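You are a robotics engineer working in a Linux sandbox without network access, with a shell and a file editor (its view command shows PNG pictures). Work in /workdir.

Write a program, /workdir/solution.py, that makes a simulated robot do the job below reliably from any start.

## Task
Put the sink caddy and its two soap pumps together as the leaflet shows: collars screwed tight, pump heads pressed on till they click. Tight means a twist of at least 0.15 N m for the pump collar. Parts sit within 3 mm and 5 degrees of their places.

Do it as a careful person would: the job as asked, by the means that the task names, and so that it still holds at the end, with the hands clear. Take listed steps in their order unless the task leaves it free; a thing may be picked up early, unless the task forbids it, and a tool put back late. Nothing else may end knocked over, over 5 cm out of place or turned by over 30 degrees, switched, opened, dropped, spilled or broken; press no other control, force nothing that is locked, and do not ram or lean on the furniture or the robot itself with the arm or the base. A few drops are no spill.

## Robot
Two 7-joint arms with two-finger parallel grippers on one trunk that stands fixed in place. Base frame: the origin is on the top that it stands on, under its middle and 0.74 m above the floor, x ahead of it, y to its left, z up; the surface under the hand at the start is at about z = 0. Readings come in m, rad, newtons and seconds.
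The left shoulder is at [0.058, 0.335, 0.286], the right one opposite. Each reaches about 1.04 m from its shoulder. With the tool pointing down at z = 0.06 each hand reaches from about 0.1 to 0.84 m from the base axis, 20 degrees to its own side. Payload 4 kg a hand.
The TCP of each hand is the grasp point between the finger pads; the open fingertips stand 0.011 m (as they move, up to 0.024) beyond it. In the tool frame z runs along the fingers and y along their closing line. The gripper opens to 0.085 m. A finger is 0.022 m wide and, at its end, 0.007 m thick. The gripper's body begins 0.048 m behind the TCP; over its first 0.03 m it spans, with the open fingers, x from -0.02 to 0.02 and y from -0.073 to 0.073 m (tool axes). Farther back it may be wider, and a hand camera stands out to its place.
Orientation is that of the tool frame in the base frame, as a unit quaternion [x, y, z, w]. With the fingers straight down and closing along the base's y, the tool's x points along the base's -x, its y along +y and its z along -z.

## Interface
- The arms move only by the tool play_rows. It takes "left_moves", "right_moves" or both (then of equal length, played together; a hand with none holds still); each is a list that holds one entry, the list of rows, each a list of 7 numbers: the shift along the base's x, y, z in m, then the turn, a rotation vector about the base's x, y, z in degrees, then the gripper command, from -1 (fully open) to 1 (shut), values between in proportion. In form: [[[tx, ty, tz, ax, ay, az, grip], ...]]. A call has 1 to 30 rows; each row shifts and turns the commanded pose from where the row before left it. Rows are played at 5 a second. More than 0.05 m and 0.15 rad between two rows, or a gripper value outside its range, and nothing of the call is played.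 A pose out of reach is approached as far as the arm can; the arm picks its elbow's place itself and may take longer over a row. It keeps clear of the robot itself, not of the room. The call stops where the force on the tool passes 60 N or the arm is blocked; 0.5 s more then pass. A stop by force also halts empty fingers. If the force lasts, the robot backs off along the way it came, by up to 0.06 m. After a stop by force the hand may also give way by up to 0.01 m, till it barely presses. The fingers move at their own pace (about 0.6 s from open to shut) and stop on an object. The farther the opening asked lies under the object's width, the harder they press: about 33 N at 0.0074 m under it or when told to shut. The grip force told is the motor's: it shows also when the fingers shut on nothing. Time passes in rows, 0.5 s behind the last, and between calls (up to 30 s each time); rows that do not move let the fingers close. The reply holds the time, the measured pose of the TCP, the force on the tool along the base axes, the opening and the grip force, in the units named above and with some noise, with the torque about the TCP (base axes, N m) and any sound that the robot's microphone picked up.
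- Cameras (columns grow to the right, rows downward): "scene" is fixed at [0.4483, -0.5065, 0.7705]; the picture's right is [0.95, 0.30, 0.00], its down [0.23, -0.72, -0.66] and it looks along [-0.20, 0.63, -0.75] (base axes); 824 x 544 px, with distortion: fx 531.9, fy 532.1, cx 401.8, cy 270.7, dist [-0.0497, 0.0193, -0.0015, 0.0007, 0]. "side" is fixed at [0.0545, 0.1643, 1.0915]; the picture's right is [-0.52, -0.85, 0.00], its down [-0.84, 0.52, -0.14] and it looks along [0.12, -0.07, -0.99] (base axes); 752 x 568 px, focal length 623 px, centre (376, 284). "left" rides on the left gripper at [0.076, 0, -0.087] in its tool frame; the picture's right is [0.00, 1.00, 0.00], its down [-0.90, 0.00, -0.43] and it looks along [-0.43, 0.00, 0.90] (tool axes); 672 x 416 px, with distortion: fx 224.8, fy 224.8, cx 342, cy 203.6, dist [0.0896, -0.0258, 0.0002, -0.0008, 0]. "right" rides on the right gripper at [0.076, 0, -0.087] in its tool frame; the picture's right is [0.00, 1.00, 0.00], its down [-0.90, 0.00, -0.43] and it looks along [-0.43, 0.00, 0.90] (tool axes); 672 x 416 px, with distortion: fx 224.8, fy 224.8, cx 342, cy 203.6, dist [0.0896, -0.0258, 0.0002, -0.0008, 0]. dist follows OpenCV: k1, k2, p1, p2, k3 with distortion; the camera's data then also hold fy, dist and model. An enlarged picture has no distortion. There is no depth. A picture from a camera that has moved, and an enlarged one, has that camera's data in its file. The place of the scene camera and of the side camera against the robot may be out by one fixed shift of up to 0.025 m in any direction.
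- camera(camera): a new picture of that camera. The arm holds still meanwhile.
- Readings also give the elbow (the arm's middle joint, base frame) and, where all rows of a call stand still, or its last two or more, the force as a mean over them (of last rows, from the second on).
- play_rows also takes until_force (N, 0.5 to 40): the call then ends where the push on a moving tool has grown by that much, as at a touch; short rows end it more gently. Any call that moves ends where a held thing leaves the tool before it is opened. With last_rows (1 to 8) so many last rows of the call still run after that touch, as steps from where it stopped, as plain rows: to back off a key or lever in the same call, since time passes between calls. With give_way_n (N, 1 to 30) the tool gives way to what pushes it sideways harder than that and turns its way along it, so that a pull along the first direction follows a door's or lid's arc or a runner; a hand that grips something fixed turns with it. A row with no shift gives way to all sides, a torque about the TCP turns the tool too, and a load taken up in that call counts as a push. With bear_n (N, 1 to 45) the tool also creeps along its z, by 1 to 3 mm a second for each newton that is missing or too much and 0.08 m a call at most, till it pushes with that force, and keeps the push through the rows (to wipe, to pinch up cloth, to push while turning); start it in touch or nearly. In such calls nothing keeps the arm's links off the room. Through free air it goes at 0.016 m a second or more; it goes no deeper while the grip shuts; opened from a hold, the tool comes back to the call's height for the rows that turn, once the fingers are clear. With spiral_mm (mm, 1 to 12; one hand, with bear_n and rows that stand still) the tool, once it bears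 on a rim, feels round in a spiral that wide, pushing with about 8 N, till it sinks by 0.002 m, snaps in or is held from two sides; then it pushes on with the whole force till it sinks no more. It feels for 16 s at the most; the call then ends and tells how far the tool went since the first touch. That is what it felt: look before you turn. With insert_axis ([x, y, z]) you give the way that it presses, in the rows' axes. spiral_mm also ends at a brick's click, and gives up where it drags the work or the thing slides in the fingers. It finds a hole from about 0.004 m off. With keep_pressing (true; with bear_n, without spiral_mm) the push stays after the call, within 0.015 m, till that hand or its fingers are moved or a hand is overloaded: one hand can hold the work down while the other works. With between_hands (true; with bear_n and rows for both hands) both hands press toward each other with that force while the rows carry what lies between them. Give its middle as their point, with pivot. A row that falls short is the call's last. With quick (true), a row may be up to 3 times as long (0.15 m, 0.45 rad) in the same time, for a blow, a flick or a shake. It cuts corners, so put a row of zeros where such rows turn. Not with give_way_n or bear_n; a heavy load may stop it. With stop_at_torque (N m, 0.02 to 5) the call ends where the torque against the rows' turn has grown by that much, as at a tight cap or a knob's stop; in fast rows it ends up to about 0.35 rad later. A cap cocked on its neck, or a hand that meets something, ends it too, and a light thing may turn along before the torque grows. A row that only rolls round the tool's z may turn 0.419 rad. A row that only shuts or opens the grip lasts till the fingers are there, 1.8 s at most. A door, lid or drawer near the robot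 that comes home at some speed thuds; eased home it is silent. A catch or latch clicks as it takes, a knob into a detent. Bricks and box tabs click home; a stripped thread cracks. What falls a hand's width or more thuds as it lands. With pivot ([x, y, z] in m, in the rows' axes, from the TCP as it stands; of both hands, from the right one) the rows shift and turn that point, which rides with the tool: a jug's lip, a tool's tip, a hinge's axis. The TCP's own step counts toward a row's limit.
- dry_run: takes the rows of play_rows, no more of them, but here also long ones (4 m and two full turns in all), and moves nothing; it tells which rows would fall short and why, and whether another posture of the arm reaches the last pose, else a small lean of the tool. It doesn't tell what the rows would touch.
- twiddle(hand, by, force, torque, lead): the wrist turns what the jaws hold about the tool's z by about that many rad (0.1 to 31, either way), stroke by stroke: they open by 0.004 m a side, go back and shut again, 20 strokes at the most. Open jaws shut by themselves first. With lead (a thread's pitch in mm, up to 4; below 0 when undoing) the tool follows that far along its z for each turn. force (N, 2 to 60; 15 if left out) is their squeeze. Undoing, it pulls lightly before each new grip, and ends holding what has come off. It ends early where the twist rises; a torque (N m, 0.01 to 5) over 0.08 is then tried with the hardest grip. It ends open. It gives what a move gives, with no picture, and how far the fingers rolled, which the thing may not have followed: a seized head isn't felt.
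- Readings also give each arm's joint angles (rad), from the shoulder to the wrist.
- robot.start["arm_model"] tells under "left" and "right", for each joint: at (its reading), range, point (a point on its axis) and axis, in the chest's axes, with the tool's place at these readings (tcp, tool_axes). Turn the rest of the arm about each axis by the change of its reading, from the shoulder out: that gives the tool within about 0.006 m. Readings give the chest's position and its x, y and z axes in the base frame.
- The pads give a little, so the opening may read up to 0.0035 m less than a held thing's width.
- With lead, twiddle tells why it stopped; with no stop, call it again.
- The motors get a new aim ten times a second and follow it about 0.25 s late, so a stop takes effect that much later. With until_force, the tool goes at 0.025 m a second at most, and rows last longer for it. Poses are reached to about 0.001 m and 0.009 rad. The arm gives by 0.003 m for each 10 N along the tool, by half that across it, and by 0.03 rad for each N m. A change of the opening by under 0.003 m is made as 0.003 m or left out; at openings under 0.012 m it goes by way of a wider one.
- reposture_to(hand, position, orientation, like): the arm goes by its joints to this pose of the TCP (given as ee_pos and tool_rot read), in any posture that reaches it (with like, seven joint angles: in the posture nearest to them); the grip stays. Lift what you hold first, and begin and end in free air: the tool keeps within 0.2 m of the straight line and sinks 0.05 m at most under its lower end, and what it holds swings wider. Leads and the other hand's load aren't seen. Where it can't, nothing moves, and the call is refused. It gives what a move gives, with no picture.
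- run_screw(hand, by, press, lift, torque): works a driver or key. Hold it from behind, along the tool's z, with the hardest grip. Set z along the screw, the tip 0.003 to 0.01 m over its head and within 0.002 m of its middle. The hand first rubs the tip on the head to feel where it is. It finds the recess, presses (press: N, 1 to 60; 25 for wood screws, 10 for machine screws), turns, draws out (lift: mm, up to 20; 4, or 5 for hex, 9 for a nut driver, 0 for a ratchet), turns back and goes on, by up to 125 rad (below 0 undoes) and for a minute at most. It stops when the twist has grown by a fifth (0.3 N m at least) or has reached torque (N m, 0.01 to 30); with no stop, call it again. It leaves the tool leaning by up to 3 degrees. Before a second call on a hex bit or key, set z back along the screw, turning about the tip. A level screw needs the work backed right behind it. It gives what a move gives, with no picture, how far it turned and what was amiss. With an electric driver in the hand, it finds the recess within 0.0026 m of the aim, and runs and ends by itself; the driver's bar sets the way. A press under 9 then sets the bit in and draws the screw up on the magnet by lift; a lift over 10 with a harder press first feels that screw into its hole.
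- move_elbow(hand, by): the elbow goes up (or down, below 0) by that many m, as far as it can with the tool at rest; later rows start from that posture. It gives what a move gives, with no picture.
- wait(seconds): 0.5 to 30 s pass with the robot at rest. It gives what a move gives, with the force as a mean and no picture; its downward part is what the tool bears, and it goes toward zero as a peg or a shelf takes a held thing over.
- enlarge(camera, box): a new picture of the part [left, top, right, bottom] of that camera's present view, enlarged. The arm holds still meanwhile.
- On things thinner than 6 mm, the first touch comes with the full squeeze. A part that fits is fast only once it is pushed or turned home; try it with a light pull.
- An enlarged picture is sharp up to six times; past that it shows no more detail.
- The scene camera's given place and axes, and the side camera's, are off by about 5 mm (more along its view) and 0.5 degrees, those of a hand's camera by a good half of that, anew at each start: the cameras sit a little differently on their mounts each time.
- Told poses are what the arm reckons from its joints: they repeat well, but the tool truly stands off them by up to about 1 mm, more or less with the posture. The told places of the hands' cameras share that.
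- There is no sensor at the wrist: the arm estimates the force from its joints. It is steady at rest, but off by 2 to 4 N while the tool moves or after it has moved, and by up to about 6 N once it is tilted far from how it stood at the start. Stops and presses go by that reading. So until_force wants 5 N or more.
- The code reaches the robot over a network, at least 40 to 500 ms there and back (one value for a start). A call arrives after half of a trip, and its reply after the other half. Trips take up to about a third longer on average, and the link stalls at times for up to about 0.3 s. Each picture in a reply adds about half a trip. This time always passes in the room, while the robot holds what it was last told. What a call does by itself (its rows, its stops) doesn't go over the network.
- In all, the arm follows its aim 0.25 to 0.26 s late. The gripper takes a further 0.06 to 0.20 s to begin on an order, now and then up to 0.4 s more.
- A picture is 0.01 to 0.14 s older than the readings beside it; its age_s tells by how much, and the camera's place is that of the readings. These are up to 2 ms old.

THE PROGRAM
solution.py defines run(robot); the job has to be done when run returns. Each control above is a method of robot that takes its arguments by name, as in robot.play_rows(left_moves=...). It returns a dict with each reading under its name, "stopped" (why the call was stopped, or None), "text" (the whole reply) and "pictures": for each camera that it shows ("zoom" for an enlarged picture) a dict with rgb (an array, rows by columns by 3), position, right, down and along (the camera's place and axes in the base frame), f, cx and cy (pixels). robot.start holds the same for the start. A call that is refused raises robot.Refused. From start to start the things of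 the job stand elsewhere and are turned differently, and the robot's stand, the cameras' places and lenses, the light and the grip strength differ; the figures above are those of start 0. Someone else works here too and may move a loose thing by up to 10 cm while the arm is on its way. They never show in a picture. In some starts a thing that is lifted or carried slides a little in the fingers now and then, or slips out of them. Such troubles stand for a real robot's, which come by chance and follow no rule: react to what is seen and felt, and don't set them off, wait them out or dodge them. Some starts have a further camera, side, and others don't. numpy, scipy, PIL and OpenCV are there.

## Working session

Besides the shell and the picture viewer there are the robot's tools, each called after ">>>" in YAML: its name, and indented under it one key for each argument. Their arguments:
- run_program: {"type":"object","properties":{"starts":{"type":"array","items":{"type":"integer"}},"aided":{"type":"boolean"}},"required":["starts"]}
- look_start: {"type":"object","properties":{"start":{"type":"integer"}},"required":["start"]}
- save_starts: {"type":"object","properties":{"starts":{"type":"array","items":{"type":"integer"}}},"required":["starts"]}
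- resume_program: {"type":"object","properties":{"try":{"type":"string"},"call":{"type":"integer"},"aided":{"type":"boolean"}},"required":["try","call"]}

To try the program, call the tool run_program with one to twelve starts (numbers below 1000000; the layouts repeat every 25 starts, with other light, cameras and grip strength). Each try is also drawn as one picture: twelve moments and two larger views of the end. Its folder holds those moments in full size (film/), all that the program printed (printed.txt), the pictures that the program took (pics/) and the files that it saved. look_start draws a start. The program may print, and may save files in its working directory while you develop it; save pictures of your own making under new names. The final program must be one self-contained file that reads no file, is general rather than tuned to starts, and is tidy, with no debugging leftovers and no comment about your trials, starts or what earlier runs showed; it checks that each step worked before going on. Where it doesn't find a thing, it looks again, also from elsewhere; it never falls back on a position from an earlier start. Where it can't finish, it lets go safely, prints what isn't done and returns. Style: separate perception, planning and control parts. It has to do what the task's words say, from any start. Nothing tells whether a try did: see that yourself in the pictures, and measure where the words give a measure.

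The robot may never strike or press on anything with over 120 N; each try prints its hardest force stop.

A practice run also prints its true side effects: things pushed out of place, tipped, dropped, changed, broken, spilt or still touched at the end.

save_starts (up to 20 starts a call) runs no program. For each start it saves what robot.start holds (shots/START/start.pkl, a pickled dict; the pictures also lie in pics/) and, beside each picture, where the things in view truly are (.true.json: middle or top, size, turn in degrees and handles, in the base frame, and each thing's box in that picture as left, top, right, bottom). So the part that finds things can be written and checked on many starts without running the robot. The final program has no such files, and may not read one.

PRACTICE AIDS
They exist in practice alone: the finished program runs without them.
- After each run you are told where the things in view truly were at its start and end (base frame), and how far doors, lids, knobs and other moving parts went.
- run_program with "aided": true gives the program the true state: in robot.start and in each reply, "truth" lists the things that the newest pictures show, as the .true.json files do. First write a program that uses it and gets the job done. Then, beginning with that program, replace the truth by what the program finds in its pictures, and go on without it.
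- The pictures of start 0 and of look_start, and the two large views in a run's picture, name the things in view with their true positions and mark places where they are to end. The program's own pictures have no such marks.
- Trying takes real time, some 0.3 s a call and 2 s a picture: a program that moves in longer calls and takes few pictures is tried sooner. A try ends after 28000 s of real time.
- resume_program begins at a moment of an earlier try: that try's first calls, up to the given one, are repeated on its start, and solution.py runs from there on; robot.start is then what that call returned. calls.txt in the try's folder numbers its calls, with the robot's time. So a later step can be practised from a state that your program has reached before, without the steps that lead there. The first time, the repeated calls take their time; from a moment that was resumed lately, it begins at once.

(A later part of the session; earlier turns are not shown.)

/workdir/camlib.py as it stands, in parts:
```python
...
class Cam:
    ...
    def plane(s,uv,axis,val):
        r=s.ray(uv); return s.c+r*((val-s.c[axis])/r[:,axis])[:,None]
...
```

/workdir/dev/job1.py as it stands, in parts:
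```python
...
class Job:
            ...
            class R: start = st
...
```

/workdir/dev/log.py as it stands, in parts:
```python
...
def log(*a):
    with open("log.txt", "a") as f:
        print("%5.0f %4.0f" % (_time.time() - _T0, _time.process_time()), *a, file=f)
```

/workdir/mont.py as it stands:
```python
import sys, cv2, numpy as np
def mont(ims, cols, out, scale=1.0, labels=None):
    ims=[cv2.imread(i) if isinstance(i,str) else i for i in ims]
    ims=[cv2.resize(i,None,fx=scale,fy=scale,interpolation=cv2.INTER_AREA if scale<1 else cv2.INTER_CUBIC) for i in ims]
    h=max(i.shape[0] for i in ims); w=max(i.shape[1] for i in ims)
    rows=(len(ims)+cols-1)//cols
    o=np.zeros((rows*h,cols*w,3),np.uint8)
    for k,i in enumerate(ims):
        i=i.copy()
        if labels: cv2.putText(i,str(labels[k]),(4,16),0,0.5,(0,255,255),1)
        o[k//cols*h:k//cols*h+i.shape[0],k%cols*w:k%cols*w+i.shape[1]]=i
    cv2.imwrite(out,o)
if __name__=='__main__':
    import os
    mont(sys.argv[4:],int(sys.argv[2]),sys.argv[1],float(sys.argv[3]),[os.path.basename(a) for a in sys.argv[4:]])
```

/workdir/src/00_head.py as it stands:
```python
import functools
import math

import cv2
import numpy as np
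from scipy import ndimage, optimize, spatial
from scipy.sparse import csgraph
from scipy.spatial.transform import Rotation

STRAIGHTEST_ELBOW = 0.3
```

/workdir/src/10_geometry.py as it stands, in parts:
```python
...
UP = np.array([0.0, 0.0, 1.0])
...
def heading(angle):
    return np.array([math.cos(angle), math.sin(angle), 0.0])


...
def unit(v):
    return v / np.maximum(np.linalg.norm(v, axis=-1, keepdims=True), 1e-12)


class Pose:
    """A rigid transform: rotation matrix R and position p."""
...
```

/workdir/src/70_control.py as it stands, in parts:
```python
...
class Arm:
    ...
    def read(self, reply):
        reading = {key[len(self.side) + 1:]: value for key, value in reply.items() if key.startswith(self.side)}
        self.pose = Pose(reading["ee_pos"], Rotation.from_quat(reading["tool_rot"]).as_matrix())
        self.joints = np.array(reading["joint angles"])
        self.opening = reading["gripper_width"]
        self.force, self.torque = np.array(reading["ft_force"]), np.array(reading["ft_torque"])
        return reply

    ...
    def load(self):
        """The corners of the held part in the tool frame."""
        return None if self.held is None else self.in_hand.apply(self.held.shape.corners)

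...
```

View /workdir/tmp/a.png

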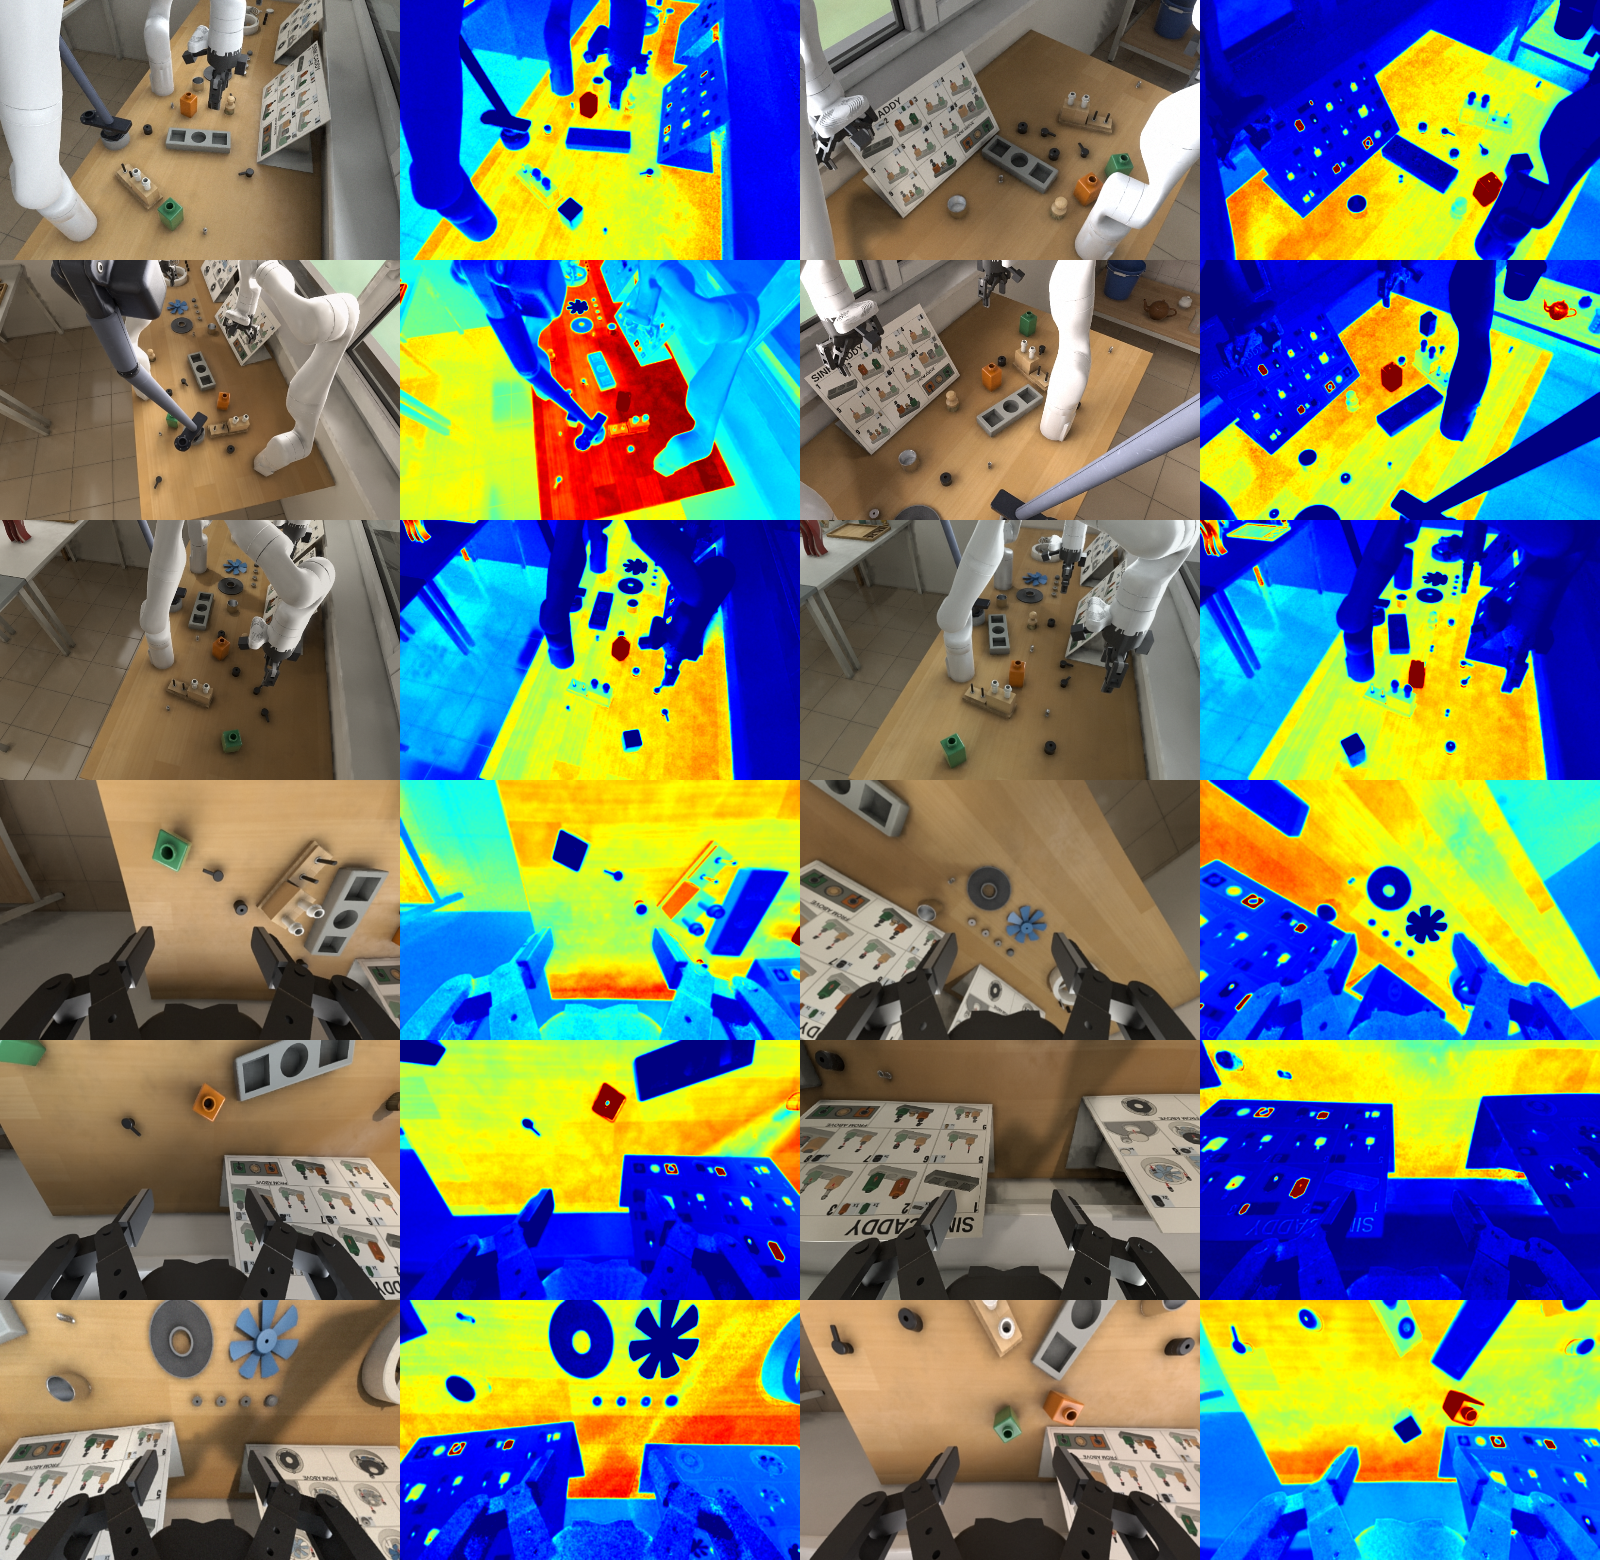

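```bash
cd /workdir && cat runs/014_start75/pics/258_zoom.json; echo; cat shots/0/pics/000_left.json; echo; cat > src/40_pictures.py <<'E'


# ======================================================================================
# Perception: pictures and the map of the room
# ======================================================================================

class Picture:
    """A picture with its camera. `mount` corrects the camera's told place, in the camera's own frame."""

    def __init__(self, data, mount=Pose()):
        self.rgb = data["rgb"]
        self.size = np.array(self.rgb.shape[1::-1])
        axes = Rotation.from_matrix(np.array([data["right"], data["down"], data["along"]]).T).as_matrix()
        self.camera = Pose(data["position"], axes) @ mount
        self.focal = np.array([data["f"], data.get("fy", data["f"])])
        self.centre = np.array([data["cx"], data["cy"]])
        self.distortion = np.array(data.get("dist", [0.0] * 5))
        self.hidden = np.zeros(self.rgb.shape[:2], bool)

    def project(self, points, camera=None):
        """Pixel of each point; far outside the picture for points that the lens cannot see."""
        camera = camera or self.camera
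        local = (points - camera.p) @ camera.R
        depth = np.maximum(local[..., 2], 1e-3)
        x, y = local[..., 0] / depth, local[..., 1] / depth
        r2 = np.minimum(x * x + y * y, 4.0)
        k1, k2, p1, p2, k3 = self.distortion
        radial = 1 + r2 * (k1 + r2 * (k2 + r2 * k3))
        bent = np.stack([x * radial + 2 * p1 * x * y + p2 * (r2 + 2 * x * x),
                         y * radial + 2 * p2 * x * y + p1 * (r2 + 2 * y * y)], -1)
        return np.where((r2 < 3.2)[..., None], bent * self.focal + self.centre, -1e4)

    def on_plane(self, pixels, height=0.0):
        """Where the rays through these pixels meet a level plane."""
        lens = np.array([[self.focal[0], 0, self.centre[0]], [0, self.focal[1], self.centre[1]], [0, 0, 1]])
        flat = cv2.undistortPoints(np.array(pixels, float).reshape(-1, 1, 2), lens, self.distortion)[:, 0]
        rays = np.c_[flat, np.ones(len(flat))] @ self.camera.R.T
        return self.camera.p + rays * ((height - self.camera.p[2]) / np.minimum(rays[:, 2], -0.02))[:, None]

    def pixels_per_metre(self, points):
        return self.focal[0] / np.maximum((points - self.camera.p) @ self.camera.R[:, 2], 0.02)

    def inside(self, pixels, border=1):
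        return np.all((pixels >= border) & (pixels <= self.size - 1 - border), -1)

    def lookup(self, image, pixels, default=0):
        """The image's value at each pixel, or the default outside it."""
        x, y = np.moveaxis(np.clip(np.rint(pixels), 0, self.size - 1).astype(int), -1, 0)
        inside = self.inside(pixels, 0)
        return np.where(inside if image.ndim == 2 else inside[..., None], image[y, x], default)

    def covered_by(self, solids):
        """The pixels that these convex solids, each given by its corners, cover."""
        mask = np.zeros(self.rgb.shape[:2], np.uint8)
        for corners in solids:
            pixels = self.project(corners)
            pixels = pixels[pixels[:, 0] > -9e3]
            if len(pixels) > 2:
                cv2.fillConvexPoly(mask, cv2.convexHull(np.rint(pixels).astype(np.int32)), 1)
        return mask.astype(bool)

    def colours(self, blur=0.8):
        """Log brightness, red against blue, and green against both."""
        red, green, blue = np.moveaxis(np.log(cv2.GaussianBlur(self.rgb.astype(np.float32), (0, 0), blur) + 4), -1, 0)
        return np.dstack([(red + green + blue) / 3, red - blue, green - (red + blue) / 2])


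class Palette:
    """How the table looks to one camera; all other colours are judged against it."""

    def __init__(self, picture):
        ground = np.array([heading(a) * r for a in np.linspace(-2.2, 2.2, 120) for r in np.linspace(0.1, 0.6, 40)])
        pixels = picture.project(ground)
        pixels = pixels[picture.inside(pixels) & ~picture.lookup(picture.hidden, pixels)]
        samples = picture.lookup(picture.colours(1.5), pixels)
        if len(samples) < 200:
            samples = picture.colours(1.5)[::4, ::4].reshape(-1, 3)
        warmth = self.warmth(samples)
        counts, bins = np.histogram(warmth, np.arange(0.38, 1.2, 0.02))
        usual = bins[ndimage.gaussian_filter1d(counts.astype(float), 2).argmax()] + 0.01
        table = samples[np.abs(warmth - usual) < 0.07]
        self.table = np.median(table, 0) if len(table) else np.array([4.7, 0.6, 0.08])

    @staticmethod
    def warmth(colours):
        """Red against blue, less the part of it that comes with shade."""
        return colours[..., 1] + 0.2 * (colours[..., 0] - 4.7)

    def like_table(self, colours):
        warmer = self.warmth(colours) - self.warmth(self.table)
        return (warmer > -0.13) & (warmer < 0.2) & (np.abs(colours[..., 2] - self.table[2]) < 0.07)


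def disc(radius):
    return cv2.getStructuringElement(cv2.MORPH_ELLIPSE, (2 * radius + 1,) * 2)


def grown(mask, radius):
    """The mask widened by so many pixels, or narrowed for a radius under 0."""
    return (cv2.dilate if radius > 0 else cv2.erode)(mask.astype(np.uint8), disc(abs(radius))).astype(bool)


def large_patches(mask, least):
    _, labels, stats, _ = cv2.connectedComponentsWithStats(mask.astype(np.uint8), connectivity=4)
    return mask & (stats[:, cv2.CC_STAT_AREA] >= least)[labels]


class Room:
    """The table's extent, the wall behind it and a height map of the things that are no parts."""

    CELL = 0.01
    ORIGIN = np.array([-0.7, -1.25, 0.0])
    LEVELS = np.arange(0.01, 0.28, 0.02)

    def __init__(self):
        self.ground = self.ORIGIN + np.moveaxis(np.mgrid[:170, :250, :1], 0, -1)[:, :, 0] * self.CELL
        self.votes = np.zeros((2, *self.ground.shape[:2]))
        self.views = []
        self.table = np.zeros(self.ground.shape[:2], bool)
        self.wall = (heading(0), 0.7)
        self.heights = self.field = None

    def add(self, picture, palette):
        """Takes in which pixels of a wide picture show the bare table."""
        bare = large_patches(grown(grown(palette.like_table(picture.colours()) & ~picture.hidden, -1), 1), 500)
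        self.views.append((picture, bare))
        pixels = picture.project(self.ground)
        self.votes += [picture.lookup(bare, pixels), picture.lookup(~bare & ~picture.hidden, pixels)]
        self.outline_table()

    def outline_table(self):
        """The table is the largest patch of its colour; the wall runs along its far long side."""
        seen = grown(grown(self.votes[0] > 0.5 * self.votes[1], -2), 2)
        labels, count = ndimage.label(grown(seen, 3))
        if not count:
            return
        self.bare = seen & (labels == 1 + np.argmax(np.bincount(labels.ravel())[1:]))
        cells = np.argwhere(self.bare)[:, ::-1].astype(np.int32)
        self.hull = cv2.fillConvexPoly(np.zeros(seen.shape, np.uint8), cv2.convexHull(cells), 1).astype(bool)
        corners = cv2.boxPoints(cv2.minAreaRect(cells))
        self.table = cv2.fillConvexPoly(np.zeros(seen.shape, np.uint8), np.rint(corners).astype(np.int32), 1) > 0
        across = unit(np.r_[min(np.diff(corners[:3, ::-1], axis=0), key=np.linalg.norm), 0])
        across = across * np.sign(across[0])
        self.wall = (across, (self.ground[self.bare] @ across).max())

    def at(self, cells, points):
        """The value of a map under each point."""
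        index = np.rint((points[..., :2] - self.ORIGIN[:2]) / self.CELL).astype(int)
        index = np.clip(index, 0, np.array(cells.shape[:2]) - 1)
        return cells[index[..., 0], index[..., 1]]

    def carve(self, known):
        """Whatever hides the table in every view, and is none of the known solids, is an obstacle."""
        columns = self.ground[self.table]
        standing = np.ones(len(columns), bool)
        heights = np.zeros(len(columns))
        masks = [(picture, bare, ~grown(bare | picture.hidden | picture.covered_by(known), 3))
                 for picture, bare in self.views if picture.precise]
        for level in self.LEVELS:
            points = columns[standing] + UP * level
            clear, foreign = np.zeros((2, len(points)), bool)
            for picture, bare, strange in masks:
                pixels = picture.project(points)
                clear |= picture.lookup(bare, pixels, False)
                foreign |= picture.lookup(strange, pixels, False)
            standing[standing] = ~clear & (foreign | (level > 0.04))
            heights[standing] = level + 0.01
        self.heights = np.zeros(self.table.shape)
        self.heights[self.table] = heights
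        solid = self.heights[..., None] > np.arange(0.005, 0.4, self.CELL)
        self.field = ndimage.distance_transform_edt(~solid, self.CELL).astype(np.float32) - self.CELL / 2

    def distance(self, points):
        """Distance to the wall or a mapped obstacle; until the map is made, anything low may be one."""
        to_wall = self.wall[1] - points @ self.wall[0]
        if self.field is None:
            return np.minimum(to_wall, points[..., 2] - self.LEVELS[-1])
        index = np.moveaxis((points - self.ORIGIN) / self.CELL - [0, 0, 0.5], -1, 0)
        return np.minimum(to_wall, ndimage.map_coordinates(self.field, index, order=1, mode="nearest"))
E
cat > dev/t_room.py <<'E'
import sys,pickle; sys.path.insert(0,'/workdir')
exec(''.join(open('/workdir/'+f).read() for f in ['src/00_head.py','src/10_geometry.py','src/20_shapes.py','src/40_pictures.py']))
from mont import mont
ims=[]
for i in range(12):
    d=pickle.load(open(f'shots/{i}/start.pkl','rb')); room=Room()
    for c in ('scene','left','right'):
        p=Picture(d['pictures'][c]); 
        if c!='scene': p.hidden[240:]=True
        pal=Palette(p); room.add(p,pal); print(i,c,pal.table.round(2),round(pal.warmth(pal.table),2),end=' | ')
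    print(np.degrees(np.arctan2(*room.wall[0][1::-1])).round(),room.wall[1].round(2))
    im=np.dstack([room.table*90,room.bare*200,(room.votes[0]>0)*120]).astype(np.uint8)
    im[room.ground@room.wall[0]>room.wall[1]]+=50; im[np.linalg.norm(room.ground,axis=2)<0.04]=255
    ims.append(cv2.resize(im[::-1,::-1],None,fx=1.5,fy=1.5))
mont(ims,4,'tmp/a.png',1,list(range(12)))
E
python3 dev/t_room.py
```

```text
{"position": [0.35, 0.02, 0.3062], "right": [-0.9509, 0.3094, 0.0049], "down": [0.2813, 0.8579, 0.4299], "along": [0.1288, 0.4102, -0.9029], "f": 939.5, "cx": 335.6, "cy": 222.6, "age_s": 0.038}
{"position": [0.3242, 0.5783, 0.4405], "right": [0.0, 1.0, 0.0012], "down": [0.9022, -0.0005, 0.4314], "along": [0.4314, 0.001, -0.9022], "f": 224.8, "cx": 342.0, "cy": 203.6, "fy": 224.8, "dist": [0.0896, -0.0258, 0.0002, -0.0008, 0], "model": "radial", "age_s": 0.047}
0 scene [4.78 0.6  0.09] 0.62 | 0 left [4.7  0.6  0.08] 0.6 | 0 right [4.7  0.6  0.08] 0.6 | 0.0 0.7
1 scene [4.7  0.6  0.08] 0.6 | 1 left [4.7  0.6  0.08] 0.6 | 1 right [4.7  0.6  0.08] 0.6 | 0.0 0.69
2 scene [4.7  0.6  0.08] 0.6 | 2 left [4.7  0.6  0.08] 0.6 | 2 right [4.7  0.6  0.08] 0.6 | -1.0 0.74
3 scene [5.11 0.41 0.04] 0.49 | 3 left [4.7  0.6  0.08] 0.6 | 3 right [4.7  0.6  0.08] 0.6 | -45.0 0.55
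4 scene [4.55 0.45 0.03] 0.42 | 4 left [4.7  0.6  0.08] 0.6 | 4 right [4.7  0.6  0.08] 0.6 | 3.0 0.76
5 scene [4.89 0.69 0.1 ] 0.72 | 5 left [4.7  0.6  0.08] 0.6 | 5 right [4.7  0.6  0.08] 0.6 | -45.0 0.54
6 scene [4.7  0.6  0.08] 0.6 | 6 left [4.7  0.6  0.08] 0.6 | 6 right [4.7  0.6  0.08] 0.6 | -0.0 0.72
7 scene [4.78 0.75 0.08] 0.76 | 7 left [4.7  0.6  0.08] 0.6 | 7 right [4.7  0.6  0.08] 0.6 | 0.0 0.69
8 scene [4.7  0.6  0.08] 0.6 | 8 left [4.7  0.6  0.08] 0.6 | 8 right [4.7  0.6  0.08] 0.6 | 0.0 0.73
9 scene [4.7  0.6  0.08] 0.6 | 9 left [4.7  0.6  0.08] 0.6 | 9 right [4.7  0.6  0.08] 0.6 | 0.0 0.7
10 scene [4.87 0.55 0.06] 0.59 | 10 left [4.7  0.6  0.08] 0.6 | 10 right [4.7  0.6  0.08] 0.6 | 0.0 0.68
11 scene [4.74 0.6  0.08] 0.6 | 11 left [4.7  0.6  0.08] 0.6 | 11 right [4.7  0.6  0.08] 0.6 | 0.0 0.71
```

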